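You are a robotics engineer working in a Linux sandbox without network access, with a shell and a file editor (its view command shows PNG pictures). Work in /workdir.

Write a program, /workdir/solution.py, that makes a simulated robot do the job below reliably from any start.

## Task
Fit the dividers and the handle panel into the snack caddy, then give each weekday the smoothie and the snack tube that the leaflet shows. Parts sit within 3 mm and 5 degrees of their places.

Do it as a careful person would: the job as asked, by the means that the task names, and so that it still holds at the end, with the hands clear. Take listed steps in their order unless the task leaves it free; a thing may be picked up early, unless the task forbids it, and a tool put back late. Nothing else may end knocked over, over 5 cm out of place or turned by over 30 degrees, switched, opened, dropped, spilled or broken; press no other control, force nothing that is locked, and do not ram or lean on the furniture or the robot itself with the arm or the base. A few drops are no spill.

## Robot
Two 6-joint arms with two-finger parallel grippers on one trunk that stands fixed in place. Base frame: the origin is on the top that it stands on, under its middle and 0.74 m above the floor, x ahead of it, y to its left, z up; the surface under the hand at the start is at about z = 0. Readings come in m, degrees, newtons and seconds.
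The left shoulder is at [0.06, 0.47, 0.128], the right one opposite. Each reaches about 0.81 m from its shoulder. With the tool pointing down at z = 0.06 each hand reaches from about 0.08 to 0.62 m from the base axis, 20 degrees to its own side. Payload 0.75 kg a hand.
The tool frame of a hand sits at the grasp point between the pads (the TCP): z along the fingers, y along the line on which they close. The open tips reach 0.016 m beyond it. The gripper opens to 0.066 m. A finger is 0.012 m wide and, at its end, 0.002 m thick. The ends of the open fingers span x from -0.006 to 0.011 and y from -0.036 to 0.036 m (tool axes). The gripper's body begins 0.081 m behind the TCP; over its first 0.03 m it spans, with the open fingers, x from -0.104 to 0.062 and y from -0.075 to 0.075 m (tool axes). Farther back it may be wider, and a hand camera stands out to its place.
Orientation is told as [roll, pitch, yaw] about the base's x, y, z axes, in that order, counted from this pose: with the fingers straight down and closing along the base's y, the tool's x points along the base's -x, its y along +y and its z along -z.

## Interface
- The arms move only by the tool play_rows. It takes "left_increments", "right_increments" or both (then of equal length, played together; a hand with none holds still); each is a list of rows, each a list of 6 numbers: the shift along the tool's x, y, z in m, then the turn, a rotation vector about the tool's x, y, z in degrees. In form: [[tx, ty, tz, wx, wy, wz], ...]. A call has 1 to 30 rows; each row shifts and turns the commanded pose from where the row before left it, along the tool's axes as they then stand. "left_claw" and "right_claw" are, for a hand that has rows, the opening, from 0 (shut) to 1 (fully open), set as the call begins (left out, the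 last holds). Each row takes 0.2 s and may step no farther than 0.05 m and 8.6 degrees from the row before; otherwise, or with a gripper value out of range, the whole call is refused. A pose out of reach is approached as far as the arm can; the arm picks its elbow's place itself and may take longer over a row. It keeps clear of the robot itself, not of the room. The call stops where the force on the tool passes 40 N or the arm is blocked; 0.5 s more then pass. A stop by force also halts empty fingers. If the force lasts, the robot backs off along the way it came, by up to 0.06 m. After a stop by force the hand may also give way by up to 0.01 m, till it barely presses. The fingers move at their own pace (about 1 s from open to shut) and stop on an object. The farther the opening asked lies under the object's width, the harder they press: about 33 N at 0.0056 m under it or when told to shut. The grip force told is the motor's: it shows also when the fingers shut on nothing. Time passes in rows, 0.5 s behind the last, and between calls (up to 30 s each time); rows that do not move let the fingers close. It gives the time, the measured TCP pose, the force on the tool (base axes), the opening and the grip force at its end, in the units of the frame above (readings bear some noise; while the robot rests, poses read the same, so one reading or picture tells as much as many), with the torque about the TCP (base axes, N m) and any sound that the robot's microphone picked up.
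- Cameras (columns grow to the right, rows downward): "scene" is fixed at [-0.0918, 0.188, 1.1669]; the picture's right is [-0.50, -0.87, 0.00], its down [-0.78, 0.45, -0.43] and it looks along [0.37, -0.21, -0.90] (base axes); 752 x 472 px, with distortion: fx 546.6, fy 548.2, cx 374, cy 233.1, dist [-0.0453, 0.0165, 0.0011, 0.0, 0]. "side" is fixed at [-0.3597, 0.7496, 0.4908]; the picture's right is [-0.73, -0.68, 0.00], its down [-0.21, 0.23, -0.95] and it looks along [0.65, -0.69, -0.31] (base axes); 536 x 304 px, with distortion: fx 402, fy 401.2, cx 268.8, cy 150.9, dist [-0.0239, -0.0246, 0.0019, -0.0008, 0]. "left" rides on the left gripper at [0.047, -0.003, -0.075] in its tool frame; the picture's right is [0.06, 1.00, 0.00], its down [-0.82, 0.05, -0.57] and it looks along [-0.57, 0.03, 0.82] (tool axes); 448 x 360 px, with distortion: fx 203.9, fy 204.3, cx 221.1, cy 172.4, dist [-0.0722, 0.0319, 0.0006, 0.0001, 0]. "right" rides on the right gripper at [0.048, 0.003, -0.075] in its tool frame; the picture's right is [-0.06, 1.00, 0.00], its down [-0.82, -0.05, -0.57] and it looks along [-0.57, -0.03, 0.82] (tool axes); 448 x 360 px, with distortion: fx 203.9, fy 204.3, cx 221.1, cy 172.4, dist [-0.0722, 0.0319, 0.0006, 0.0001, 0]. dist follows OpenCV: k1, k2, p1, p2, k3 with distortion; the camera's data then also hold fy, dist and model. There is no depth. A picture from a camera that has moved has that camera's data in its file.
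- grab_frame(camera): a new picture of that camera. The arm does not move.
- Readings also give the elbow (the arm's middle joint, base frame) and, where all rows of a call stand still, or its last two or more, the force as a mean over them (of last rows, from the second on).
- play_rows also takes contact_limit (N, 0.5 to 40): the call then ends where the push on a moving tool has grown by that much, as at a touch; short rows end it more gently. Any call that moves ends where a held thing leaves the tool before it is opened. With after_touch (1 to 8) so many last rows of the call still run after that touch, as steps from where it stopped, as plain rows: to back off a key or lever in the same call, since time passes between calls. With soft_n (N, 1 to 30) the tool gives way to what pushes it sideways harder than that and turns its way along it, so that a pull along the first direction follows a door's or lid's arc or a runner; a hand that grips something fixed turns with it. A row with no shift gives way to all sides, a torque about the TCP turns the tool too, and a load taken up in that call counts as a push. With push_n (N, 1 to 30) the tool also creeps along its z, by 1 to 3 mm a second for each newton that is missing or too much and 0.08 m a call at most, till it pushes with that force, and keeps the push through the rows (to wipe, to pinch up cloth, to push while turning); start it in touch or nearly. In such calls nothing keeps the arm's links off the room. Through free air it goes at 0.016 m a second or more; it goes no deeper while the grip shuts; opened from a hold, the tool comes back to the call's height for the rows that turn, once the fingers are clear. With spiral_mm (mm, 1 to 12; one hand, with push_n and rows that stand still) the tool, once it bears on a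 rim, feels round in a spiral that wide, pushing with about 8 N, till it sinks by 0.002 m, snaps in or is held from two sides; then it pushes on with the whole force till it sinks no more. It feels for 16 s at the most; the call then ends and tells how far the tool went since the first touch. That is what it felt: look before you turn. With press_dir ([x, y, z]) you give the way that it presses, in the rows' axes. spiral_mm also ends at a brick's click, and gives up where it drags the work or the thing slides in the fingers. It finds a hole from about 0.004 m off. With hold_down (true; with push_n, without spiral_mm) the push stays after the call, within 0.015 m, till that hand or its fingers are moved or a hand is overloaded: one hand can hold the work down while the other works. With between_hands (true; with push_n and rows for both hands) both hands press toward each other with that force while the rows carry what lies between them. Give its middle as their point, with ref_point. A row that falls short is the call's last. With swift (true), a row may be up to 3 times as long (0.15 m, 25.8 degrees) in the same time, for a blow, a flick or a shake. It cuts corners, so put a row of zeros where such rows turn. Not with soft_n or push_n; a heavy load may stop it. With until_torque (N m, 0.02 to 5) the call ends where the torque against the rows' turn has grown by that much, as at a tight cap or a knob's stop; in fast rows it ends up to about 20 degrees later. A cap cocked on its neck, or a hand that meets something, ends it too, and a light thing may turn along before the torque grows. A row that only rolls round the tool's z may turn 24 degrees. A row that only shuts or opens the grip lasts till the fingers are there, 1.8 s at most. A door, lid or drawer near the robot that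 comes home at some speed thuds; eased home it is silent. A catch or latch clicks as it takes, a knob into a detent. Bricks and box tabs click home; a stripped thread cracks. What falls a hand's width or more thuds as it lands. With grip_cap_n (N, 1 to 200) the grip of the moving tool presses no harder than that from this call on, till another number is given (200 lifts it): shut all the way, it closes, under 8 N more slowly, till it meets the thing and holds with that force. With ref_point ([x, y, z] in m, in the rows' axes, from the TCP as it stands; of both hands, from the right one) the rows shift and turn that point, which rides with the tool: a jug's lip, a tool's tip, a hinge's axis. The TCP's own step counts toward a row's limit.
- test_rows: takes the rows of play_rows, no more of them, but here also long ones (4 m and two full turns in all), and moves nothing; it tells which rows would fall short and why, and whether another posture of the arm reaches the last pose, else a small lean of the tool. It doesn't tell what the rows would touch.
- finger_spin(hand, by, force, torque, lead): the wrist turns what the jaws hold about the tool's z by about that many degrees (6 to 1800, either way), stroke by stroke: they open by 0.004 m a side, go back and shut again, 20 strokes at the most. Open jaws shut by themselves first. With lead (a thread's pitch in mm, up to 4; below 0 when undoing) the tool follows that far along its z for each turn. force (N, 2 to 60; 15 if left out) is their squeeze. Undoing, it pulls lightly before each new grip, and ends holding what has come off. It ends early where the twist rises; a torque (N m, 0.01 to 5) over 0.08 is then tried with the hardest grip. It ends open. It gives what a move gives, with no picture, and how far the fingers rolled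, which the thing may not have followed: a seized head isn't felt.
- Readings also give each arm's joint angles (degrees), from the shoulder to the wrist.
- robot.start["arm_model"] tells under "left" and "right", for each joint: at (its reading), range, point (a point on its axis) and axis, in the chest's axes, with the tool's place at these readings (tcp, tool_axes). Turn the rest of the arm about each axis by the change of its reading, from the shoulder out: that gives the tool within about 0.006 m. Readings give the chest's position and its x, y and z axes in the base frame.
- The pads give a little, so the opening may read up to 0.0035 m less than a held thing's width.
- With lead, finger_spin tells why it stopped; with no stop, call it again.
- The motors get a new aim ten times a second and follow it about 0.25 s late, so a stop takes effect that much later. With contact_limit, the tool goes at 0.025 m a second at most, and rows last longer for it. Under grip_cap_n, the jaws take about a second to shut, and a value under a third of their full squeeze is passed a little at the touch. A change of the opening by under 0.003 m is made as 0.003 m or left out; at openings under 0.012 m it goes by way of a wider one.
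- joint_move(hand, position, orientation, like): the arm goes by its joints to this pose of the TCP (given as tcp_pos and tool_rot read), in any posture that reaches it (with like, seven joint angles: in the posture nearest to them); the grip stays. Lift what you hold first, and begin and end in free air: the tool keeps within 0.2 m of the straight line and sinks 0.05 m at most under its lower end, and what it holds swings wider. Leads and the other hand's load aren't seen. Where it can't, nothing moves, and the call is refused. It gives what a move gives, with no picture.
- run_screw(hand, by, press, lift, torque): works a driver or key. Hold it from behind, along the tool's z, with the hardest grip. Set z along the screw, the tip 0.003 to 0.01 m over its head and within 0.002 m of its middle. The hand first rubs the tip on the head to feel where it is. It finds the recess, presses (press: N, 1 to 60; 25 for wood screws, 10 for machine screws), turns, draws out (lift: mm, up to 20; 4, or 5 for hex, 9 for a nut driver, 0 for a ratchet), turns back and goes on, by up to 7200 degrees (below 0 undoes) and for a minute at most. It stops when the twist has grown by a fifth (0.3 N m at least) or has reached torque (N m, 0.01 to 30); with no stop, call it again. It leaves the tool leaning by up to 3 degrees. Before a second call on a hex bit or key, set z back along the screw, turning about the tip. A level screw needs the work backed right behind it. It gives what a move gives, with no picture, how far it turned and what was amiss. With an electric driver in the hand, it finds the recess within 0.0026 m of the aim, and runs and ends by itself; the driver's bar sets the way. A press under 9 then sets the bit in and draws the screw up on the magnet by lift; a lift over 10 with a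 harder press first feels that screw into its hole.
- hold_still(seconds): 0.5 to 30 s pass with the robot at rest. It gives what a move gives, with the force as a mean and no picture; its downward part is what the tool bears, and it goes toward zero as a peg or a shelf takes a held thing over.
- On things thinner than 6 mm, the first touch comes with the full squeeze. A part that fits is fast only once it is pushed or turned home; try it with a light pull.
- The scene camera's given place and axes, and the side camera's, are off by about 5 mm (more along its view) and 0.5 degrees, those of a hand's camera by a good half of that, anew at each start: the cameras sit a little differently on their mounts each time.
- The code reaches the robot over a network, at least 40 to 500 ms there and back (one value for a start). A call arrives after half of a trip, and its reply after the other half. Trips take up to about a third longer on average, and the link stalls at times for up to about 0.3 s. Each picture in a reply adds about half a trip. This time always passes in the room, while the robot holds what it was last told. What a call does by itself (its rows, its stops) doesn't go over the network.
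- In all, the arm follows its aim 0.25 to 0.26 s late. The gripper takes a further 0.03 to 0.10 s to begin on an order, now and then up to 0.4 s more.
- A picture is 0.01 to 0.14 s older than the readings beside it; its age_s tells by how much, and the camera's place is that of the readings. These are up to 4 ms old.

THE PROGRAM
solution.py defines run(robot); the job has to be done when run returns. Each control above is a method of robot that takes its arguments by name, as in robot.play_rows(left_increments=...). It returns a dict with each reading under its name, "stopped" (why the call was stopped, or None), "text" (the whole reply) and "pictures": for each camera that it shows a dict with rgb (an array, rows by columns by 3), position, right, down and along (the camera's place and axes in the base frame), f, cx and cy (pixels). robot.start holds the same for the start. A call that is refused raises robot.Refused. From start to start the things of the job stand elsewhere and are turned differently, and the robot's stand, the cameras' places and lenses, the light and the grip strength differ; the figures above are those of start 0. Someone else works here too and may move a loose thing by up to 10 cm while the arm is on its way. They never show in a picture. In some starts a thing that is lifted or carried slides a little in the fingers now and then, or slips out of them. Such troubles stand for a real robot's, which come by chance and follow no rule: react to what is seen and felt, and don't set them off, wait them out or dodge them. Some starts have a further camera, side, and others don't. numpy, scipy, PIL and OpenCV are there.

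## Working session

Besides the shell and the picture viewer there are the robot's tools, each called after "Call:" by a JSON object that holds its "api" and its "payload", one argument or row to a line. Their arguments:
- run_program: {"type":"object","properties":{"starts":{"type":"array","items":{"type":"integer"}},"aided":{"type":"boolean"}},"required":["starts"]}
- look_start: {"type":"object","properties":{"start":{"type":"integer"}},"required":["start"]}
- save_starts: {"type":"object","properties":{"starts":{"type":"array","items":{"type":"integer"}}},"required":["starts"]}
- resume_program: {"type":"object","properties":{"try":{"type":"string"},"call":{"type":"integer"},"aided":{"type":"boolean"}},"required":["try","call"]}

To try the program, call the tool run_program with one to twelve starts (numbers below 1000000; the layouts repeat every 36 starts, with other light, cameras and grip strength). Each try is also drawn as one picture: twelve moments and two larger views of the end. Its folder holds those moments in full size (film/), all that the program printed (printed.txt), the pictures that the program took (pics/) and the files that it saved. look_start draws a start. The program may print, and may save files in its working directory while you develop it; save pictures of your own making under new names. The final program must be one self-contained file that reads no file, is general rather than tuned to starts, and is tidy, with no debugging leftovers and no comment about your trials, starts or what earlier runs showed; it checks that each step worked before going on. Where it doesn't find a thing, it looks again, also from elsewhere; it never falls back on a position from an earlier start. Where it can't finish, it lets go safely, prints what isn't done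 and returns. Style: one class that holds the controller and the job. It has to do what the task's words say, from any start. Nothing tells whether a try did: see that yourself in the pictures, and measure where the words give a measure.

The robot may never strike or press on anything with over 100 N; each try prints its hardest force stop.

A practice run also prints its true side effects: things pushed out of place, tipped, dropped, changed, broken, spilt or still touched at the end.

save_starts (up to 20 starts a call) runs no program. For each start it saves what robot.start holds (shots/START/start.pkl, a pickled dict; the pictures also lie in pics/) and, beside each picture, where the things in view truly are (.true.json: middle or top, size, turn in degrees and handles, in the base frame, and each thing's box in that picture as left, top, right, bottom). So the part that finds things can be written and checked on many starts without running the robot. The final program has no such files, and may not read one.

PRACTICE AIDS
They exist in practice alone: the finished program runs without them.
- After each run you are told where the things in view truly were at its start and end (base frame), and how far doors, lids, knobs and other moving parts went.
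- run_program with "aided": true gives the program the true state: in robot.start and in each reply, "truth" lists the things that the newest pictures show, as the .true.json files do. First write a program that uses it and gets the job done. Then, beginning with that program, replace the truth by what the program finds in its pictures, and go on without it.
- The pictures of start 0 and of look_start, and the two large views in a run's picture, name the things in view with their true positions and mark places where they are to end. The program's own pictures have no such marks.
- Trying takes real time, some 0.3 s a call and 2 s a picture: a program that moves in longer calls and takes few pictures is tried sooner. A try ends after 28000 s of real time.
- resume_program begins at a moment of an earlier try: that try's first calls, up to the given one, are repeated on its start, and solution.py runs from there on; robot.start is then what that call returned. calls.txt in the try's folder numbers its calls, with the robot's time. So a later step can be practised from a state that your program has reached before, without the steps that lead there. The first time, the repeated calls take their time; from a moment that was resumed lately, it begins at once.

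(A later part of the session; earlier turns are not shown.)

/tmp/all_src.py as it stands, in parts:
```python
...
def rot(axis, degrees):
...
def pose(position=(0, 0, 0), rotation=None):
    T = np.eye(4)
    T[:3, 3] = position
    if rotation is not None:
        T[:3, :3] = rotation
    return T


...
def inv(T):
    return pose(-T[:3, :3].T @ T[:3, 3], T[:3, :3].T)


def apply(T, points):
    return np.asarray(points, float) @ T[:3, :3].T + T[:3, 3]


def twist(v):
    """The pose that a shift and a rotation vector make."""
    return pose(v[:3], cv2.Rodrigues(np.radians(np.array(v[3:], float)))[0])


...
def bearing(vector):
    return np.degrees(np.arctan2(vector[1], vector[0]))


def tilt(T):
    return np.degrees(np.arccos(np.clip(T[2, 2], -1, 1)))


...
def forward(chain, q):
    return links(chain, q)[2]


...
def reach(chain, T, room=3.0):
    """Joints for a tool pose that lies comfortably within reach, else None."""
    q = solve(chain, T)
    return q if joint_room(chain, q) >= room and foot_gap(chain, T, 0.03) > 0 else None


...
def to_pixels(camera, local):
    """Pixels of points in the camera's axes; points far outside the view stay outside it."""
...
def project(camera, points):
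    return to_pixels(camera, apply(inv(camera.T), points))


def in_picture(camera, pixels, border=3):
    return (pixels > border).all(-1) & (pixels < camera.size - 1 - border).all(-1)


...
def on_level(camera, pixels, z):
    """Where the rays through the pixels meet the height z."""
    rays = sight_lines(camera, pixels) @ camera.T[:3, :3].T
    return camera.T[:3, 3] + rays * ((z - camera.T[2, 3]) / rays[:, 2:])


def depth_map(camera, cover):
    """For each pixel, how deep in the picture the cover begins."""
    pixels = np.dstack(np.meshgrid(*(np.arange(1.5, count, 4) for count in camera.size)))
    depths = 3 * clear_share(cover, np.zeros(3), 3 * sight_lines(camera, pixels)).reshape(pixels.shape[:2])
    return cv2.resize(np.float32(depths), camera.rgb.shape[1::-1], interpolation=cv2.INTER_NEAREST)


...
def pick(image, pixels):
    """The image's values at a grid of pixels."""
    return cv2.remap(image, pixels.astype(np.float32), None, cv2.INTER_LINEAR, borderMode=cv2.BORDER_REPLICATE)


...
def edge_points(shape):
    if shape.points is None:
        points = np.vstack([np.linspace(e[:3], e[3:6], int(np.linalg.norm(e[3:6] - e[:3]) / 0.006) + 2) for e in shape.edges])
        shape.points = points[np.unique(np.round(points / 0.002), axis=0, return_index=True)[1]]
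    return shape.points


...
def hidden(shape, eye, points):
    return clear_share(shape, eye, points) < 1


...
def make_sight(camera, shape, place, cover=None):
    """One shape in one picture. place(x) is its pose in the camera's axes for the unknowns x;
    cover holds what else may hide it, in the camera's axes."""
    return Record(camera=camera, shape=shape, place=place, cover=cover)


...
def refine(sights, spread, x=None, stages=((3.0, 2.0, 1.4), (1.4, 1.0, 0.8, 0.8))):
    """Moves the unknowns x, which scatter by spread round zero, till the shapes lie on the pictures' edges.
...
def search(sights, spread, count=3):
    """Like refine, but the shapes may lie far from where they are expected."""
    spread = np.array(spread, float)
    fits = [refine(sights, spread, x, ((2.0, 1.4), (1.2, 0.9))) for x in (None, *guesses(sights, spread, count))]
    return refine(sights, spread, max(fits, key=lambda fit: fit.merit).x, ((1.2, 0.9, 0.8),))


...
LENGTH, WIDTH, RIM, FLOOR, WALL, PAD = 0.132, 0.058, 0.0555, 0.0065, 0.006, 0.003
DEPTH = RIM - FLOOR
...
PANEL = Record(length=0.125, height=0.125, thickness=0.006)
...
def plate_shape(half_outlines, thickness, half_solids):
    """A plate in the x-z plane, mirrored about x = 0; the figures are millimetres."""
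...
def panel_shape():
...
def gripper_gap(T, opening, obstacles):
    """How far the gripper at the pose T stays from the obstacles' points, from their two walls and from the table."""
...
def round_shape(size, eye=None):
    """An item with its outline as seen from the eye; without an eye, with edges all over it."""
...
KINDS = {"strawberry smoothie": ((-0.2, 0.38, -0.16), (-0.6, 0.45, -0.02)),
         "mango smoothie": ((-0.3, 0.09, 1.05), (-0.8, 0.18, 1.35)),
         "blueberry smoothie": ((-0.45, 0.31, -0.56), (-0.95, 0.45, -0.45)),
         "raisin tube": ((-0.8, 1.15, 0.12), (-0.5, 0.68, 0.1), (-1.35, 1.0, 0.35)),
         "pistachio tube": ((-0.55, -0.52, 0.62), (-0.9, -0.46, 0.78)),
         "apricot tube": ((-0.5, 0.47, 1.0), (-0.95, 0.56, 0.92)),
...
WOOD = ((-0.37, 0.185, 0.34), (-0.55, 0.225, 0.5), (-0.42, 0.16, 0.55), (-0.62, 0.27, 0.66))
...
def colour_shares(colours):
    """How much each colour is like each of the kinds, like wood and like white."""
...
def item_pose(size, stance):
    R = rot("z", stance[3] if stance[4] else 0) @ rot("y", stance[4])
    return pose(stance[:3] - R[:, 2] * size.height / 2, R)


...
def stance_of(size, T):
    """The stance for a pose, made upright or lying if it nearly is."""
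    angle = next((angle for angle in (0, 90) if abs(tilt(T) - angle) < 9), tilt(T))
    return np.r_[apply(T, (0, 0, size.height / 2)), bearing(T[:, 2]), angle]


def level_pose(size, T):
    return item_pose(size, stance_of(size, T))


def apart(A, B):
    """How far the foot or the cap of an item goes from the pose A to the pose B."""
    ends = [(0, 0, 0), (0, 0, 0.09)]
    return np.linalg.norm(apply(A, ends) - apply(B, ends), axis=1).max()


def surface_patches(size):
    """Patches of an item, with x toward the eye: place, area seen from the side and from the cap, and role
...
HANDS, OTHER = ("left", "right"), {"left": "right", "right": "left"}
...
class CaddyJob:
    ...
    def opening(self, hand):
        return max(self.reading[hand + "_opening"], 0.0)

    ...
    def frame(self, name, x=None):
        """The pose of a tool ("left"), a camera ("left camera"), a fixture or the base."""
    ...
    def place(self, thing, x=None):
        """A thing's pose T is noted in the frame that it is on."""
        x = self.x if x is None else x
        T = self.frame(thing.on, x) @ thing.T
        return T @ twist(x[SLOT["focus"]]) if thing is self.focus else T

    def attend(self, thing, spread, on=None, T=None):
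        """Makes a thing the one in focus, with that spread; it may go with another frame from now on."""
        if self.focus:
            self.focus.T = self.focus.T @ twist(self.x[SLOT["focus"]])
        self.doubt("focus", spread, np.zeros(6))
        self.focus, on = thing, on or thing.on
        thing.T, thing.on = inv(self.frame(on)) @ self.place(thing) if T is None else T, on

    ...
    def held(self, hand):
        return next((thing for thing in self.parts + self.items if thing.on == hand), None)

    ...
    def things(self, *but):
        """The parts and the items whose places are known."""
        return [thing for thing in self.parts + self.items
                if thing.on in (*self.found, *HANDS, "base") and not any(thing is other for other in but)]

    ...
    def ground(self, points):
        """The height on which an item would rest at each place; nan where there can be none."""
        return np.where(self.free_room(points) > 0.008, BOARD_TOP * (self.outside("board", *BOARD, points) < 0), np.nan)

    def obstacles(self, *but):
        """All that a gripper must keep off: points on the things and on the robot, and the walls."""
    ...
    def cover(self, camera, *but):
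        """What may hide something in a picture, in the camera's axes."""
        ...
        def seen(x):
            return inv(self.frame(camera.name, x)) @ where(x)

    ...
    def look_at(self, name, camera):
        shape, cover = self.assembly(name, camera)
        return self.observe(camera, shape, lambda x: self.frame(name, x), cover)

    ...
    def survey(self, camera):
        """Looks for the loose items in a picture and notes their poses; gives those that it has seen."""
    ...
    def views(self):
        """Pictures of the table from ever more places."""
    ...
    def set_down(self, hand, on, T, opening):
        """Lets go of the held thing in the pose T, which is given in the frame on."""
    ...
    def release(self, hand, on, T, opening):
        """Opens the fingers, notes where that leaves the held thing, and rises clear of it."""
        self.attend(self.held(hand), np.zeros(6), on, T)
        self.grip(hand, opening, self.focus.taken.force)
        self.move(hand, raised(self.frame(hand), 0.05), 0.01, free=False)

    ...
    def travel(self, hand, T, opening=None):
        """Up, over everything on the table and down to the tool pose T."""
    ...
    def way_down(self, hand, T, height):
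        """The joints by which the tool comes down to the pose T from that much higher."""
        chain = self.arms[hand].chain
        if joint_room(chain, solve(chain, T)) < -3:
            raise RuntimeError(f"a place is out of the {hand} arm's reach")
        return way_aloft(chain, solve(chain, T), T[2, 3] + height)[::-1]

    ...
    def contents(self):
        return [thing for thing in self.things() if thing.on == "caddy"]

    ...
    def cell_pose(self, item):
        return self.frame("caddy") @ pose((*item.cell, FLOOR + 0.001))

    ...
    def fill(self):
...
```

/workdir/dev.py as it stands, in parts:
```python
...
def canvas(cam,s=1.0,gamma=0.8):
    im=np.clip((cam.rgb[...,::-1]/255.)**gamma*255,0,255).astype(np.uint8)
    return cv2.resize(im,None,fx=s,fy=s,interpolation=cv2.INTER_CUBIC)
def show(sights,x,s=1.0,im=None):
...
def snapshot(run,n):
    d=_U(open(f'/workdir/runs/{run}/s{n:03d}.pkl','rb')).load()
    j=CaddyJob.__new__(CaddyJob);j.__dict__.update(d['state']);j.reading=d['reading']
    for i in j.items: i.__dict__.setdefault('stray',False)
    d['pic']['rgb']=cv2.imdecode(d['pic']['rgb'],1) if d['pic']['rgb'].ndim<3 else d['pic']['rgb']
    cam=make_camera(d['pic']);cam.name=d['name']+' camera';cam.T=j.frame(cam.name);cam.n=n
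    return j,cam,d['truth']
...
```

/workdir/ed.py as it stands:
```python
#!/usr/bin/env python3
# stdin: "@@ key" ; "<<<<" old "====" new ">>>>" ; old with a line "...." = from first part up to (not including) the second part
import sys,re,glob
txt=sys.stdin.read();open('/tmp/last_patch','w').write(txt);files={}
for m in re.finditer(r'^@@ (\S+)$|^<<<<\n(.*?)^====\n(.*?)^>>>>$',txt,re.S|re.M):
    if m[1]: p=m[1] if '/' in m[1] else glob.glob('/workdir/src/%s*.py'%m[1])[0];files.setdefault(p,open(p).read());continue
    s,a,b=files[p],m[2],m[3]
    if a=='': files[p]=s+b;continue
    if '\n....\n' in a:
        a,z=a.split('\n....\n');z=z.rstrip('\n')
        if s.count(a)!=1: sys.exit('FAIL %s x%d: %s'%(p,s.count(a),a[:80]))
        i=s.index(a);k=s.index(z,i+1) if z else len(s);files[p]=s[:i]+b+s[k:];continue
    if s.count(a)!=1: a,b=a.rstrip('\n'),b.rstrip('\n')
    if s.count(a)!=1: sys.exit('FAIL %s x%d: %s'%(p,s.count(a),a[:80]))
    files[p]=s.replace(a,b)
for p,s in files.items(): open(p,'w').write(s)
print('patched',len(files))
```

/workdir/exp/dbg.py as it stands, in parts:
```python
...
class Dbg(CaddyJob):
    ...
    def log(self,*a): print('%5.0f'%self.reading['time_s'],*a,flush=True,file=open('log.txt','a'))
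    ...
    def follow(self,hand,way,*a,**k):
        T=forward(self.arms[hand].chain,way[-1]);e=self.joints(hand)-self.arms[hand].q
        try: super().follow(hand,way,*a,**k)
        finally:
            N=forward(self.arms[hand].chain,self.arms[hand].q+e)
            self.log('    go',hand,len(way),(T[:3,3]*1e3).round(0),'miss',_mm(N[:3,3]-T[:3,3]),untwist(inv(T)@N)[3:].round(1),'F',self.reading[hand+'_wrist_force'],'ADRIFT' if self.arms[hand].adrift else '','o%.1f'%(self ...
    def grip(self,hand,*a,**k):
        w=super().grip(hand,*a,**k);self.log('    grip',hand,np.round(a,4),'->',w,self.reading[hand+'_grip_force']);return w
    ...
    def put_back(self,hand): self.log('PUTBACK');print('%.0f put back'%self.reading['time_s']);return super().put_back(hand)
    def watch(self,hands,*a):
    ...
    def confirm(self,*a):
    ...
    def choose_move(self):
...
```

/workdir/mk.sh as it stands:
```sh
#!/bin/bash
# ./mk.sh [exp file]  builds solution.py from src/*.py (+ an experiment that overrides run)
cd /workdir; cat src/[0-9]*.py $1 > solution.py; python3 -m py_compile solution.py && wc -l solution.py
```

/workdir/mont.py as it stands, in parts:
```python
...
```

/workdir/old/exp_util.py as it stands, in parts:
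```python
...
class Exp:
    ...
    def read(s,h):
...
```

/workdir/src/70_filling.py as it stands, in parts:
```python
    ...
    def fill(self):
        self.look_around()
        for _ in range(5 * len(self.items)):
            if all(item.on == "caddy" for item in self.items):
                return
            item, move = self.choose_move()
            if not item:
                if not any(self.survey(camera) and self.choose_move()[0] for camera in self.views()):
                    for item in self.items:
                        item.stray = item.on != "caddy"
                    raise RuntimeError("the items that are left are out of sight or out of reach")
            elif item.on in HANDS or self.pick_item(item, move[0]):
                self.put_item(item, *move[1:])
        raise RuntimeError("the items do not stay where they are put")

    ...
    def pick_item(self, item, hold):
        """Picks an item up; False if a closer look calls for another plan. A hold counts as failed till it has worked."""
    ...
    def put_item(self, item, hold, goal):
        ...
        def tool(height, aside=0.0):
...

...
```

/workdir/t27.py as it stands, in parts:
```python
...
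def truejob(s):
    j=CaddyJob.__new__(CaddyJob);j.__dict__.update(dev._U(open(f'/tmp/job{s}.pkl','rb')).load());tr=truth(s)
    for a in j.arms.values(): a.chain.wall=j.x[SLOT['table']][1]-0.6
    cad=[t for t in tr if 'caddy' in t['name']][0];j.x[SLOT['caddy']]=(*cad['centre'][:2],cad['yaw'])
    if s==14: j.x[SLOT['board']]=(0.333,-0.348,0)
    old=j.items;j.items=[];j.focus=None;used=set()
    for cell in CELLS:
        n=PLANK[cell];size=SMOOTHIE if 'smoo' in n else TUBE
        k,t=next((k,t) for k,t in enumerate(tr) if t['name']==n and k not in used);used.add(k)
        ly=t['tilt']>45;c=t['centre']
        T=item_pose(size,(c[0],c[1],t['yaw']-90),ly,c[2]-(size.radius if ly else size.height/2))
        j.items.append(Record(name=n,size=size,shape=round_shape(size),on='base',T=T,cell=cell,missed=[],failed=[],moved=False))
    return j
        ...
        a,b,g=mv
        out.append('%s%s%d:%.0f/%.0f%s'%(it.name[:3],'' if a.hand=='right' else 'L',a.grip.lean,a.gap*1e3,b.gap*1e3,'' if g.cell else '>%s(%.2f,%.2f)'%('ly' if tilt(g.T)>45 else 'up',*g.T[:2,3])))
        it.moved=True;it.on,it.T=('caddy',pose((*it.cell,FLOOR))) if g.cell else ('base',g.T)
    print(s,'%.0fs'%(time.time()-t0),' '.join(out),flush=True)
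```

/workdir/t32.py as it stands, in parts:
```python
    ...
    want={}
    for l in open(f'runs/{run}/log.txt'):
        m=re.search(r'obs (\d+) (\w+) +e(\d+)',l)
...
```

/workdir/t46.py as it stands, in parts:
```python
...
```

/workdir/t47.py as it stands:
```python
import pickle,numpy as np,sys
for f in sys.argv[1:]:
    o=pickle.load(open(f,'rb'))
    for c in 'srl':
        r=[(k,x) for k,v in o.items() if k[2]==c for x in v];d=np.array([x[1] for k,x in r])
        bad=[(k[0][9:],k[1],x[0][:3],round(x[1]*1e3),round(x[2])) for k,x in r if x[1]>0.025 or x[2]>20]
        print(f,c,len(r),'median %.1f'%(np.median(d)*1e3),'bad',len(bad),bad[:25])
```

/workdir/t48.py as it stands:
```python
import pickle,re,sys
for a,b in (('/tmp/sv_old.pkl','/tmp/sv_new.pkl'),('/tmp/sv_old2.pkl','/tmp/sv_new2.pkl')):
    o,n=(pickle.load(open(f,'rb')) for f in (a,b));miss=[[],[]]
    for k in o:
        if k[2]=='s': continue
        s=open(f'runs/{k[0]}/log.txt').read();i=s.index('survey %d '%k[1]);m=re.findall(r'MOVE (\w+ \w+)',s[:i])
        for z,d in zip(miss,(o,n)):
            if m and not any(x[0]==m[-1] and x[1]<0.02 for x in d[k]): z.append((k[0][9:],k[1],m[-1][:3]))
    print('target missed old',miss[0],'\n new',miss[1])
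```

```bash
cd /workdir && ./ed.py <<'E'
@@ 20
<<<<
    return plate_shape([outline, [(29, 89), (36, 96), (36, 104), (29, 111)]], PANEL.thickness, feet + [
====
    shape = plate_shape([outline, [(29, 89), (36, 96), (36, 104), (29, 111)]], PANEL.thickness, feet + [
>>>>
<<<<
        [(-1, 111), (50.7, 111), (50, 115), (40, 125), (-1, 125)]])
====
        [(-1, 111), (50.7, 111), (50, 115), (40, 125), (-1, 125)]])
    face = list(product(np.arange(-5, 6) * 0.01, (-PANEL.thickness / 2, PANEL.thickness / 2), np.arange(5, 9) * 0.01))
    shape.points = np.vstack([edge_points(shape), face])
    return shape
>>>>
@@ 30
<<<<
def resting_height(size, angle):
    return size.radius if angle else size.height / 2
====
def resting_height(size, angle):
    return np.where(angle, size.radius, size.height / 2)


def stance_axes(stances):
    heading, angle = np.radians(stances[:, 3:].T)
    return np.c_[np.sin(angle) * np.cos(heading), np.sin(angle) * np.sin(heading), np.cos(angle)]
>>>>
<<<<
def paint_match(camera, evidence, size, stances):
....
def clash(a, b):
====
def kind_paint(camera, shares, item, cover, twins):
    """Where a picture has an item's colour, but for that of its twins (points on them). The seeds are spread over these
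    patches; the evidence holds what each pixel tells for each role, and how deep the cover lies there."""
    own, wood, white = shares[..., list(KINDS).index(item.name)].copy(), shares[..., -2], shares[..., -1]
    for points in twins:
        cv2.fillConvexPoly(own, cv2.convexHull(np.int32(project(camera, points).clip(-2000, 2000))), 0.0)
    seeds, smooth = [], cv2.GaussianBlur(own, (0, 0), 2.0)
    while len(seeds) < 300 and smooth.max() > 0.35:
        seeds.append(np.unravel_index(smooth.argmax(), smooth.shape)[::-1])
        radius = camera.K[0, 0] * 0.015 / np.linalg.norm(on_level(camera, seeds[-1:], 0.04)[0] - camera.T[:3, 3])
        cv2.circle(smooth, tuple(map(int, seeds[-1])), int(np.clip(radius, 6, 40)), 0.0, -1)
    evidence = [own - 0.7 * wood - 0.2 * white, 0.6 * white - 0.4 * wood - 0.4 * own, -0.6 * own, depth_map(camera, cover)]
    return Record(camera=camera, size=item.size, cover=cover, seeds=seeds, evidence=np.dstack(evidence))


def paint_match(paint, stances, showing):
    """For many stances of an item, how many pixels speak for it, and their share of those that it should fill.
    Showing is the share of an item that is expected to be in sight."""
    camera, patches, axes = paint.camera, surface_patches(paint.size), stance_axes(stances)
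    to_eye = camera.T[:3, 3] - stances[:, :3]
    axial = (to_eye * axes).sum(1, keepdims=True)
    toward = to_eye - axial * axes
    radial = np.linalg.norm(toward, axis=1, keepdims=True) + 1e-9
    frames = np.stack([toward / radial, np.cross(axes, toward / radial), axes], 1)
    local = apply(inv(camera.T), stances[:, None, :3] + (patches[:, :3] - (0, 0, paint.size.height / 2)) @ frames)
    areas = np.maximum(radial * patches[:, 3] + axial * patches[:, 4], 0) * camera.K[0, 0] ** 2 / np.hypot(radial, axial) ** 3
    roles, pixels = patches[:, 5].astype(int), to_pixels(camera, local)
    values = pick(paint.evidence, pixels)
    shown = areas * (local[..., 2] < values[..., 3] + 0.004)
    match = (values[:, np.arange(len(roles)), roles] * in_picture(camera, pixels, 0) * shown).sum(1)
    expected, shown = showing * areas[:, roles < 2].sum(1), shown[:, roles < 2].sum(1)
    match[(stances[:, 2] < 0) | (shown < 0.6 * expected)] = -1e6
    return match, match / np.maximum(shown, expected)


def item_guesses(paint, height, resting, count, noted):
    """The noted stances and those that best explain a colour's patches; a resting item stands or lies, another may be
    anyhow. height(stances) tells how high their middles would be, nan where no item can be."""
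    def value(stances):
        stances[:, 2] = np.nan_to_num(height(stances), nan=-1)
        return paint_match(paint, stances, 1.0 if resting else 0.5)

    def rated(stances):
        return [(share, item_pose(paint.size, stance)) for share, stance in zip(value(stances)[1], stances) if share > 0.15]

    rng, found = np.random.default_rng(0), []
    spread = np.array((1, 1, 0, 1500, 0) if resting else (1, 1, 1.5, 1500, 1000))
    for angle in () if not paint.seeds else (0, 90) if resting else (0, 45, 90, 135, 180):
        levels = (0.05, 0.08, 0.11) if not resting else (0.035, 0.06) if angle else (0.04, 0.06, 0.08, 0.1)
        stances = np.array([(*point, heading, angle) for z in levels for point in on_level(paint.camera, paint.seeds, z)
                            for heading in (range(0, 360, 30) if angle % 180 else (0,))])
        for number, step in ((80, 0.01), (50, 0.005), (40, 0.0025), (40, 0.0012)):
            order = np.argsort(-value(stances)[0])[:number]
            tries = stances[order, None] + rng.normal(size=(len(order), 12, 5)) * step * spread
            tries[:, 0] = stances[order]
            stances = tries[np.arange(len(tries)), value(tries.reshape(-1, 5))[0].reshape(len(tries), -1).argmax(1)]
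        found += rated(stances)
    distinct = []
    for guess in sorted(found, key=lambda guess: -guess[0]):
        if all(apart(guess[1], other[1]) > 0.018 for other in distinct):
            distinct.append(guess)
    return distinct[:count] + (rated(np.array(noted)) if noted else [])


def sighting(paint, share, T, resting):
    """Lays an item's outline on a picture, starting from the pose T at which that share of its colour is seen."""
    camera, size, middle = paint.camera, paint.size, apply(T, (0, 0, paint.size.height / 2))

    def moved(v):
        return pose(middle) @ twist(v) @ pose(-middle) @ T

    shape = round_shape(size, apply(inv(T), camera.T[:3, 3]))
    sights = [make_sight(camera, shape, lambda v: inv(camera.T) @ moved(v), paint.cover)]
    fit = refine(sights, (0.004, 0.004, 0.002, 0.01, 0.01, 4)) if resting else search(sights, (0.005, 0.005, 0.01, 6, 6, 6))
    outline = fit.score * min(1, fit.support / 15)
    return Record(T=level_pose(size, moved(fit.x)), outline=outline, worth=min(share, 0.7) + outline - 0.3 * (not resting),
                  ray=middle + fit.x[:3] - camera.T[:3, 3])


>>>>
@@ 50
<<<<
            offers += self.sightings(camera, shares, loose) if loose else []
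====
            offers += self.offers(camera, shares, loose) if loose else []
>>>>
<<<<
    def sightings(self, camera, shares, loose):
....
    def surprise(self, item, T):
====
    def offers(self, camera, shares, loose):
        """Poses in which a picture may show each of the loose items of one kind."""
        twins = [apply(self.place(thing), edge_points(thing.shape)) for thing in self.contents() if thing.name == loose[0].name]
        paint = kind_paint(camera, shares, loose[0], self.cover(camera, *loose), twins)
        noted = [stance_of(paint.size, self.place(item)) for item in loose if item.on]
        guesses = item_guesses(paint, lambda stances: self.ground(stances) + resting_height(paint.size, stances[:, 4]),
                               True, 2 + 2 * len(loose), noted)
        pairs = list(product(loose, [sighting(paint, *guess, True) for guess in guesses]))
        strays = [item for item in loose if item.stray and "scene" not in camera.name]
        pairs += product(strays, self.stray_sightings(paint, loose, noted) if strays else ())
        return [Record(item=item, T=seen.T, ray=seen.ray, worth=seen.worth - self.surprise(item, seen.T)) for item, seen in pairs]

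    def stray_sightings(self, paint, loose, noted):
        """An item that has gone astray may also stand in an empty cell, or lie or lean on something."""
        tree = KDTree(self.obstacles(*loose).points)

        def height(stances):
            cores = stances[:, None, :3] + stance_axes(stances)[:, None] * np.linspace(-0.3, 0.3, 4)[:, None] * paint.size.height
            clear = np.minimum(tree.query(cores, distance_upper_bound=0.02)[0], cores[..., 2]).min(1) > 0.5 * paint.size.radius
            return np.where(clear & (stances[:, 2] < 0.14), stances[:, 2], np.nan)

        cells = [self.cell_pose(item) for item in self.items if item.on != "caddy"]
        shares = paint_match(paint, np.array([stance_of(paint.size, T) for T in cells]), 0.4)[1]
        found = [sighting(paint, share, T, True) for share, T in zip(shares, cells) if share > 0.1]
        found += [sighting(paint, *guess, False) for guess in item_guesses(paint, height, False, 4, noted)]
        return [seen for seen in found if seen.outline > 0.62]

>>>>
E
sed -i 's/item_pose(size,(c\[0\],c\[1\],t\[.yaw.\]-90),ly,c\[2\]-(size.radius if ly else size.height\/2))/item_pose(size,np.r_[c,t["yaw"]-90,90*ly])/; s/moved=False))/moved=False,stray=False))/' t27.py
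cat > t49.py <<'E'
# offers for strays: t49.py RUN n...
exec(open("dev.py").read())
run=sys.argv[1];ims=[]
for n in map(int,sys.argv[2:]):
    j,cam,tr=snapshot(run,n);j.look_at('caddy',cam);s=1.4;im=canvas(cam,s)
    shares=colour_shares(cam.channels-j.white[cam.name])
    for it in [i for i in j.items if i.stray and i.on in(None,'base')]:
        loose=[i for i in j.items if i.name==it.name and i.on in(None,'base')]
        real=sighting;fits=[]
        def sighting(*a): f=real(*a);fits.append(f);return f
        t0=time.time();offers=j.offers(cam,shares,loose);sighting=real
        offers=sorted([o for o in offers if o.item is it],key=lambda o:-o.worth);print(n,it.name,'%.1fs'%(time.time()-t0))
        for k,o in enumerate(offers[:2]):
            f=next(f for f in fits if f.T is o.T);m=apply(o.T,(0,0,it.size.height/2))
            c=min([(round(np.linalg.norm(m-t['centre'])*1e3),t['tilt']) for t in tr if t['name']==it.name] or [0])
            print('   worth %.2f outline %.2f tilt %.0f z %.0f'%(o.worth,f.outline,tilt(o.T),m[2]*1e3),'true',c)
            if k==0: show([make_sight(cam,round_shape(it.size,apply(inv(o.T),cam.T[:3,3])),lambda z: inv(cam.T)@o.T,j.cover(cam,*loose))],np.zeros(6),s,im)
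    ims.append(cv2.resize(im,(627,504))[:400])
while len(ims)%2: ims.append(ims[0]*0)
cv2.imwrite('v/a.png',np.vstack([np.hstack(ims[i:i+2]) for i in range(0,len(ims),2)]))
E
python3 - <<'E'
s=open('/workdir/dev.py').read()
s=s.replace("    for i in j.items: i.__dict__.setdefault('stray',False)\n","    for i in j.items: i.__dict__.setdefault('stray',False)\n    j.parts[4].shape=panel_shape()\n")
open('/workdir/dev.py','w').write(s)
E
./mk.sh; python3 t49.py 022_start2 189 190 195 200; python3 t49.py 022_start8 82 83
```

```text
patched 3
1987 solution.py
189 almond tube 0.8s
   worth 0.98 outline 0.77 tilt 0 z 48 true (4, 0)
   worth 0.76 outline 0.63 tilt 133 z 82 true (40, 0)
190 almond tube 0.7s
   worth 0.87 outline 0.77 tilt 0 z 48 true (4, 0)
195 almond tube 0.9s
   worth 1.05 outline 0.78 tilt 0 z 48 true (4, 0)
   worth 0.93 outline 0.74 tilt 0 z 43 true (7, 0)
200 almond tube 0.7s
   worth 0.64 outline 0.70 tilt 90 z 123 true (133, 0)
82 mango smoothie 0.4s
83 mango smoothie 0.5s
   worth 0.98 outline 0.76 tilt 90 z 76 true (3, 94)
```

```bash
cd /workdir && cat > t50.py <<'E'
# false positives of the stray search
exec(open("dev.py").read())
import re
N=0;bad=[]
for run in sys.argv[1:]:
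    L=open(f'runs/{run}/log.txt').read();L=L[L.index('STEP fill'):]
    ns=sorted(set(map(int,re.findall(r'obs (\d+) (?:right|left ) e324',L))))[::5]
    for n in ns:
        j,cam,tr=snapshot(run,n)
        if not j.look_at('caddy',cam): continue
        shares=colour_shares(cam.channels-j.white[cam.name])
        for kind in KINDS:
            loose=[i for i in j.items if i.name==kind and i.on in(None,'base')]
            if not loose: continue
            it=loose[0];keep=it.on,it.stray;it.on,it.stray=None,True;N+=1
            o=max([o for o in j.offers(cam,shares,loose) if o.item is it],key=lambda o:o.worth,default=None);it.on,it.stray=keep
            if o and o.worth>0.72:
                m=apply(o.T,(0,0,it.size.height/2));d=min([np.linalg.norm(m-t['centre']) for t in tr if t['name']==kind] or [9])
                if d>0.03: bad.append('%s/%d %s w%.2f t%.0f z%.0f d%.0f'%(run[9:],n,kind[:3],o.worth,tilt(o.T),m[2]*1e3,d*1e3))
print(N,len(bad),'; '.join(bad))
E
python3 t50.py 021_start39 021_start45 & python3 t50.py 021_start60 022_start2; wait
```

```text
86 11 39/81 blu w0.96 t90 z35 d34; 39/95 rai w0.82 t90 z19 d713; 39/95 alm w0.98 t100 z99 d251; 39/109 pis w1.08 t64 z68 d55; 39/116 alm w0.83 t43 z49 d215; 39/123 alm w0.97 t90 z77 d214; 45/85 alm w1.05 t90 z113 d150; 45/92 alm w1.05 t90 z93 d122; 45/99 rai w0.80 t90 z19 d807; 45/106 rai w0.87 t177 z48 d287; 45/127 alm w0.85 t17 z54 d101
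87 21 60/85 str w0.76 t180 z99 d328; 60/85 alm w0.91 t128 z120 d164; 60/92 alm w0.88 t129 z121 d152; 60/106 rai w1.02 t90 z17 d717; 60/106 pis w0.80 t66 z44 d37; 60/106 alm w0.94 t108 z119 d142; 60/113 rai w0.95 t90 z20 d789; 60/113 alm w0.88 t60 z70 d296; 60/120 alm w0.76 t0 z49 d198; 60/134 alm w1.09 t90 z77 d122; 2/80 rai w0.73 t90 z18 d777; 2/80 alm w0.89 t31 z71 d263; 2/91 rai w0.75 t90 z20 d732; 2/91 alm w0.88 t90 z122 d227; 2/98 alm w1.05 t90 z80 d234; 2/105 alm w0.78 t90 z80 d213; 2/120 rai w0.75 t90 z16 d841; 2/120 alm w0.90 t41 z62 d257; 2/131 rai w0.76 t90 z18 d734; 2/131 alm w0.77 t90 z130 d223; 2/149 rai w0.86 t90 z21 d755
```

```bash
cd /workdir && cat > t51.py <<'E'
exec(open("dev.py").read())
import re
P=[];A=[]
for run in sorted(glob.glob('runs/021_start*')+glob.glob('runs/018_start*')):
    run=run[5:];L=open(f'runs/{run}/log.txt').read();L=L[L.index('STEP fill'):];p=[];a=[]
    for n in sorted(set(map(int,re.findall(r'obs (\d+) (?:right|left ) e324',L))))[::6]:
        j,cam,tr=snapshot(run,n)
        if not j.look_at('caddy',cam): continue
        side=np.sign(apply(inv(j.frame('caddy')),cam.T[:3,3])[1])
        pts=apply(j.frame('caddy'),[(x,side*0.004,z) for x in np.arange(-4,5)*.01 for z in (.065,.075,.085)])
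        px=project(cam,pts);ok=in_picture(cam,px)&~hidden(j.cover(cam,j.parts[4]),np.zeros(3),apply(inv(cam.T),pts))
        if ok.sum()>5: p.append(np.median((pick(cam.channels,px[None])[0]-j.white[cam.name])[ok],0))
    for n in map(int,re.findall(r'survey (\d+) (?:right|left) .*alm',L)):
        j,cam,tr=snapshot(run,n)
        for it in j.survey(cam):
            if 'alm' in it.name:
                T=j.place(it);e=apply(inv(T),cam.T[:3,3]);pts=apply(T,[rot('z',bearing(e)+d)@(0.0186,0,z) for d in(-30,0,30) for z in np.arange(2,8)*.01])
                px=project(cam,pts);ok=in_picture(cam,px)&~hidden(j.cover(cam,it),np.zeros(3),apply(inv(cam.T),pts))
                if ok.sum()>8: a.append(np.median((pick(cam.channels,px[None])[0]-j.white[cam.name])[ok],0))
    if p and a: print(run[9:],'panel',np.median(p,0).round(2),np.std(p,0).round(2),'almond',np.median(a,0).round(2),np.std(a,0).round(2),'share',colour_shares(np.float32(p))[:,7].mean().round(2),colour_shares(np.float32(a))[:,7].mean().round(2))
    P+=p;A+=a
pickle.dump((P,A),open('/tmp/pa.pkl','wb'))
E
python3 t51.py
```

```text
10 panel [-1.41  0.33  0.25] [0.18 0.08 0.03] almond [-0.97  0.48  0.53] [0.24 0.1  0.02] share 0.83 0.84
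14 panel [-1.63  0.32  0.24] [0.33 0.11 0.06] almond [-1.02  0.59  0.44] [0.21 0.11 0.05] share 0.72 0.96
21 panel [-0.78  0.26  0.16] [0.03 0.01 0.02] almond [-1.13  0.51  0.42] [0.23 0.13 0.03] share 0.75 0.95
22 panel [-1.54  0.34  0.35] [0.28 0.02 0.03] almond [-1.05  0.45  0.51] [0.18 0.15 0.04] share 0.89 0.78
32 panel [-1.27  0.35  0.23] [0.37 0.07 0.1 ] almond [-1.2   0.5   0.47] [0.09 0.05 0.02] share 0.73 0.95
35 panel [-1.37  0.32  0.25] [0.25 0.09 0.07] almond [-1.28  0.6   0.42] [0.11 0.08 0.01] share 0.8 0.97
39 panel [-1.04  0.29  0.22] [0.3  0.1  0.06] almond [-0.93  0.38  0.44] [0.22 0.12 0.04] share 0.85 0.94
41 panel [-1.64  0.29  0.17] [0.11 0.06 0.09] almond [-1.05  0.44  0.37] [0. 0. 0.] share 0.56 0.97
45 panel [-1.73  0.33  0.3 ] [0.19 0.08 0.03] almond [-1.24  0.59  0.51] [0.22 0.14 0.04] share 0.84 0.9
47 panel [-1.97  0.32  0.1 ] [0.52 0.02 0.05] almond [-1.25  0.52  0.35] [0.13 0.08 0.03] share 0.46 0.93
54 panel [-1.23  0.27  0.17] [0.26 0.1  0.24] almond [-0.79  0.33  0.31] [0.36 0.16 0.08] share 0.36 0.77
60 panel [-1.46  0.35  0.25] [0.32 0.05 0.11] almond [-1.22  0.58  0.45] [0.14 0.05 0.03] share 0.69 0.97
62 panel [-1.56  0.29  0.19] [0.22 0.06 0.1 ] almond [-0.94  0.41  0.43] [0.26 0.16 0.1 ] share 0.66 0.81
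65 panel [-1.46  0.26  0.12] [0.28 0.07 0.15] almond [-1.11  0.47  0.43] [0.22 0.15 0.01] share 0.54 0.9
```

```bash
cd /workdir && ./ed.py <<'E'
@@ 30
<<<<
WHITE, BLACK = ((-0.15, 0.0, 0.01), (-0.45, 0.07, 0.16)), ((-1.6, 0.05, 0.05), (-1.4, -0.02, -0.25))
====
WHITE = ((-0.15, 0.0, 0.01), (-0.45, 0.07, 0.16))
DARK = ((-1.6, 0.05, 0.05), (-1.4, -0.02, -0.25), (-1.15, 0.29, 0.21), (-1.5, 0.33, 0.26), (-1.85, 0.31, 0.19))
>>>>
<<<<
WOOD, WHITE, BLACK)
====
WOOD, WHITE, DARK)
>>>>
E
python3 - <<'E'
exec(open("/workdir/dev.py").read())
P,A=pickle.load(open('/tmp/pa.pkl','rb'))
for X in (P,A): print(len(X),np.percentile(colour_shares(np.float32(X))[:,7],[5,25,50,75,95]))
E
python3 t50.py 021_start39 021_start45 & python3 t50.py 021_start60 022_start2; wait;  (python3 t46.py /tmp/sv_new.pkl 021 & python3 t46.py /tmp/sv_new2.pkl 018 019; wait); python3 t47.py /tmp/sv_new.pkl /tmp/sv_new2.pkl; python3 t48.py
```

```text
patched 1
75 [0.014 0.039 0.076 0.183 0.483]
49 [0.408 0.691 0.84  0.881 0.938]
86 10 39/81 blu w0.87 t90 z41 d55; 39/81 rai w0.85 t30 z56 d37; 39/81 cas w1.14 t90 z28 d47; 39/95 rai w0.82 t90 z19 d713; 39/109 pis w1.00 t34 z64 d54; 39/109 cas w1.17 t90 z21 d70; 45/78 alm w0.76 t106 z87 d264; 45/85 alm w0.77 t90 z105 d146; 45/99 rai w0.78 t90 z16 d778; 45/106 rai w0.84 t179 z48 d287
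87 9 60/85 str w0.74 t180 z98 d328; 60/106 rai w0.96 t90 z17 d718; 60/113 rai w0.86 t90 z19 d793; 60/127 pis w0.78 t52 z50 d41; 60/134 alm w0.74 t102 z71 d98; 2/80 str w0.87 t90 z18 d685; 2/91 str w0.72 t90 z18 d701; 2/131 rai w0.74 t90 z19 d732; 2/149 rai w0.88 t90 z19 d760
124 93.70619750022888
197 142.92881274223328
/tmp/sv_new.pkl s 155 median 5.1 bad 6 [('41', 13, 'alm', 459, 90), ('41', 78, 'alm', 465, 90), ('54', 13, 'str', 619, 90), ('54', 79, 'str', 619, 90), ('62', 13, 'pis', 24, 90), ('62', 78, 'pis', 23, 90)]
/tmp/sv_new.pkl r 199 median 3.5 bad 2 [('62', 114, 'pis', 75, 90), ('65', 99, 'alm', 54, 90)]
/tmp/sv_new.pkl l 9 median 2.8 bad 0 []
/tmp/sv_new2.pkl s 250 median 4.3 bad 0 []
/tmp/sv_new2.pkl r 315 median 5.0 bad 2 [('14', 89, 'alm', 46, 90), ('45', 137, 'alm', 31, 0)]
/tmp/sv_new2.pkl l 4 median 4.0 bad 0 []
target missed old [('45', 132, 'alm')] 
 new []
target missed old [('45', 127, 'alm'), ('45', 134, 'alm')] 
 new [('45', 134, 'alm')]
```

```bash
cd /workdir && ./ed.py <<'E'
@@ 50
<<<<
        thing.taken, thing.stray = Record(width=self.opening(hand), force=force, on=thing.on, T=thing.T), False
====
        thing.taken, thing.stray = Record(width=self.opening(hand), force=force, grip=grip, on=thing.on, T=thing.T), False
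>>>>
<<<<
        taken = self.held(hand).taken
====
        """Takes the held thing back to where it was picked up, with the hand as it was then."""
        taken = self.held(hand).taken
        self.attend(self.held(hand), np.zeros(6), T=inv(taken.grip))
>>>>
@@ 70
<<<<
    def stand(self, item, T, least_gap, cell=False, failed=()):
....
        obstacles = self.obstacles(item)
====
    def stand(self, item, T, least_gap, role):
        """A pose in which an item may rest, as the "start", a "stop" or the "cell" of its way, with the best hold there
        for each hand and lean. With a least gap below zero, the fingers may wedge loose items aside."""
        lying, cell, holds = tilt(T) > 20, role == "cell", {}
>>>>
<<<<
failed.count((hand, grip.key))
====
item.failed.count((role, hand, grip.key))
>>>>
<<<<
            if gap < least_gap - 0.002 * cell or (gap < 0 and gripper_gap(tool, opening, firm) < 0):
                continue
====
            if gap < least_gap - 0.002 * cell or (gap < 0 and gripper_gap(tool, opening, firm) < 0):
                continue
            if role == "start" and gripper_gap(tool, grip.width, firm) < 0:
                continue
>>>>
<<<<
        return Record(T=T, cell=cell, holds=holds)
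====
        return Record(T=T, role=role, holds=holds)
>>>>
<<<<
    def spare_poses(self, item):
====
    def cell_is_free(self, item):
        """Whether no stray item stands in an item's cell or lies over it."""
        cores = np.vstack([(0, 0, 0)] + [apply(inv(self.cell_pose(item)) @ self.place(other), core_points(other.size))
                                         for other in self.things(item) if other.on == "base"])
        return not ((np.linalg.norm(cores[:, :2], axis=1) < 0.038) & (cores[:, 2] > 0.04)).any()

    def spare_poses(self, item):
>>>>
<<<<
            for point in apply(self.place(other), np.outer((0, 0.5, 1), (0, 0, other.size.height))):
====
            for point in apply(self.place(other), core_points(other.size)):
>>>>
<<<<
        if item.on in HANDS:
            here = Record(
====
        if not self.cell_is_free(item):
            return None
        if item.on in HANDS:
            here = Record(
>>>>
<<<<
least_gap, failed=item.failed)
        goals, spare = [self.stand(item, self.cell_pose(item), least_gap, True)], None
====
least_gap, "start")
        goals, spare = [self.stand(item, self.cell_pose(item), least_gap, "cell")], None
>>>>
<<<<
[self.stand(item, T, 0.003) for
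====
[self.stand(item, T, 0.003, "stop") for
>>>>
<<<<
            item, move = self.choose_move()
....
        raise RuntimeError("the items do not stay where they are put")
====
            (item, move), holder = self.choose_move(), next(filter(self.held, HANDS), None)
            if item:
                if holder or self.pick_item(item, move[0]):
                    self.put_item(item, *move[1:])
            elif holder:
                self.put_back(holder)
            elif not any(self.survey(camera) and self.choose_move()[0] for camera in self.views()):
                for item in self.items:
                    item.stray = item.on != "caddy"
                raise RuntimeError("the items that are left are out of sight or out of reach")
>>>>
<<<<
        item.failed.append((hand, hold.grip.key))
        self.travel(
====
        item.failed.append(("start", hand, hold.grip.key))
        self.travel(
>>>>
<<<<
least_gap, failed=item.failed).holds
====
least_gap, "start").holds
>>>>
<<<<
        item.failed.append((hand, hold.grip.key))
        spread =
====
        item.failed.append(("start", hand, hold.grip.key))
        spread =
>>>>
<<<<
        if not goal.cell:
....
    def insert_item(
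====
        item.failed.append((goal.role, hold.hand, hold.grip.key))
        if goal.role == "stop":
            self.set_down(hold.hand, "base", goal.T @ hold.grip.spin, hold.opening)
            item.failed = [entry for entry in item.failed if entry[0] == "cell"]
        elif self.insert_item(item, hold.hand, hold.grip.spin):
            self.release(hold.hand, "caddy", pose((*item.cell, FLOOR)), hold.opening)
            self.confirm(item, [hold.hand], (0.002, 0.002, 0.003, 2, 2, 0.01), 0.012)
        else:
            self.put_back(hold.hand)

>>>>
<<<<
        if self.focus is not item:
            self.attend(item, np.zeros(6))
        self.travel(hand, forward(
....
        for _ in range(3):
====
        def approach():
            ends = [T for T in (tool(DEPTH + 0.011, aside) for aside in (0.006, 0.003, 0)) if reach(chain, T, -2) is not None]
            return ends and self.way_down(hand, ends[0], PANEL.height - DEPTH)

        chain = self.arms[hand].chain
        if self.focus is not item:
            self.attend(item, np.zeros(6))
        if approach():
            self.travel(hand, forward(chain, approach()[0]))
        if not approach() or not self.watch([hand], 4) or not approach():
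            return False
        self.follow(hand, approach())
>>>>
@@ 25
<<<<
def round_shape(size, eye=None):
====
def core_points(size):
    return np.outer(np.linspace(0, 1, 5), (0, 0, size.height))


def round_shape(size, eye=None):
>>>>
@@ exp/dbg.py
<<<<
'cell' if m[2].cell else
====
'cell' if m[2].role=='cell' else
>>>>
E
sed -i "s/'' if g.cell else/'' if g.role=='cell' else/; s/FLOOR))) if g.cell else/FLOOR))) if g.role=='cell' else/" t27.py; sed -n '/def insert_item/,$p' src/70_filling.py; ls /tmp/job0.pkl; (python3 t27.py 0 2 4 8 12 15 & python3 t27.py 16 17 19 20 25 28; wait) | cut -c1-230
```

```text
patched 4
    def insert_item(self, item, hand, spin):
        """Lowers the held item past the handle into its cell; False if it is askew in the fingers or does not go in."""
        def tool(height, aside=0.0):
            return self.over(hand, self.cell_pose(item) @ pose((0, aside * np.sign(item.cell[1]), 0)) @ spin, height)

        def approach():
            ends = [T for T in (tool(DEPTH + 0.011, aside) for aside in (0.006, 0.003, 0)) if reach(chain, T, -2) is not None]
            return ends and self.way_down(hand, ends[0], PANEL.height - DEPTH)

        chain = self.arms[hand].chain
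        if self.focus is not item:
            self.attend(item, np.zeros(6))
        if approach():
            self.travel(hand, forward(chain, approach()[0]))
        if not approach() or not self.watch([hand], 4) or not approach():
            return False
        self.follow(hand, approach())
        for _ in range(3):
            for height in (0.007, 0.006):
                self.watch([hand], 1)
                self.settle(hand, tool(DEPTH + height), 0.0012)
            over = self.frame(hand)
            self.move(hand, tool(DEPTH - 0.014), 0.004, free=False)
            if self.watch([hand], 1) and self.place(item)[2, 3] < RIM - 0.007:
                self.move(hand, tool(0.008), 0.008, free=False)
                self.move(hand, tool(0.0), 0.004, free=False)
                return True
            self.move(hand, raised(over, 0.008), free=False)
            self.loosen((0.002, 0.0001, 0.004, 0.1, 4, 0.1))
        return False
/tmp/job0.pkl
16 10s blu10:22/9 man10:22/10 str10:12/10 str0:22/10 man0:22/10 pis0:11/7 cas0:22/7 rai0:22/7 alm0:22/6 apr-20:22/17>up(0.18,-0.08) aprL10:17/2
0 18s blu-10:22/11 man-10:14/10 str-10:16/10 man0:22/11 apr30:13/16 pis20:22/4 cas10:22/3 alm20:22/9 str-90:22/22>ly(0.42,-0.24) str-52:22/22>up(0.27,-0.33) str0:22/10 rai-52:22/18>up(0.27,-0.33) rai20:22/9
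17 12s blu10:12/9 man10:22/10 str10:22/10 str0:22/10 man0:22/10 pis0:22/7 cas0:22/7 rai0:22/7 alm0:22/7 apr-20:22/13>up(0.13,-0.09) aprL10:22/2
2 4s blu0:22/5 man0:22/9 str10:22/5 str0:22/10 man10:22/10 apr20:19/13 pis10:18/3 cas10:22/3 rai20:22/9 alm10:22/8
4 9s blu0:21/5 man0:22/9 str0:22/9 man0:22/10 apr20:22/13 pis10:22/3 cas10:22/3 rai0:22/12 alm10:22/8 str-52:22/22>up(0.27,-0.33) str10:22/10
19 10s man0:21/10 str0:22/10 str20:22/13 man0:22/11 apr20:22/13 pis10:10/3 cas10:22/3 rai10:22/5 alm20:22/9 blu-52:22/22>up(0.27,-0.31) blu-10:22/10
20 12s blu10:22/9 man10:22/10 str10:22/10 man0:22/10 apr-10:22/6 pis0:22/2 cas-10:22/3 rai0:22/14 alm-10:22/8 str90:22/22>ly(0.24,-0.32) str-52:22/22>up(0.27,-0.31) str0:22/11
8 14s man0:22/10 str20:22/4 man30:22/9 apr20:22/13 pis20:13/4 cas10:22/3 rai0:22/14 alm10:22/5 blu0:22/22>up(0.14,-0.08) bluL10:22/9 str-52:22/22>up(0.27,-0.33) str0:22/11
25 13s blu-10:17/11 man10:22/10 str10:22/10 man0:22/10 apr20:13/13 pis0:16/2 cas-10:20/3 rai0:22/14 alm-10:22/8 str-90:22/22>ly(0.32,-0.24) str-52:22/22>up(0.27,-0.31) str0:22/11
12 13s blu-10:16/11 man-10:22/10 str-10:16/10 man0:22/18 apr20:22/13 pis0:22/2 cas10:22/3 rai10:22/12 alm10:22/8 str-90:22/22>ly(0.32,-0.24) str-52:22/22>up(0.27,-0.33) str10:22/16
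28 4s blu-10:16/11 man-10:20/10 str-10:16/10 str0:22/10 man0:22/10 apr30:4/16 pis10:11/3 cas10:22/3 rai20:22/9 alm10:22/8
15 3s blu10:22/9 man0:22/9 str-10:22/10 str10:22/10 man0:22/10 apr20:22/13 pis10:22/3 cas10:22/3 rai30:4/4 alm10:22/8
```

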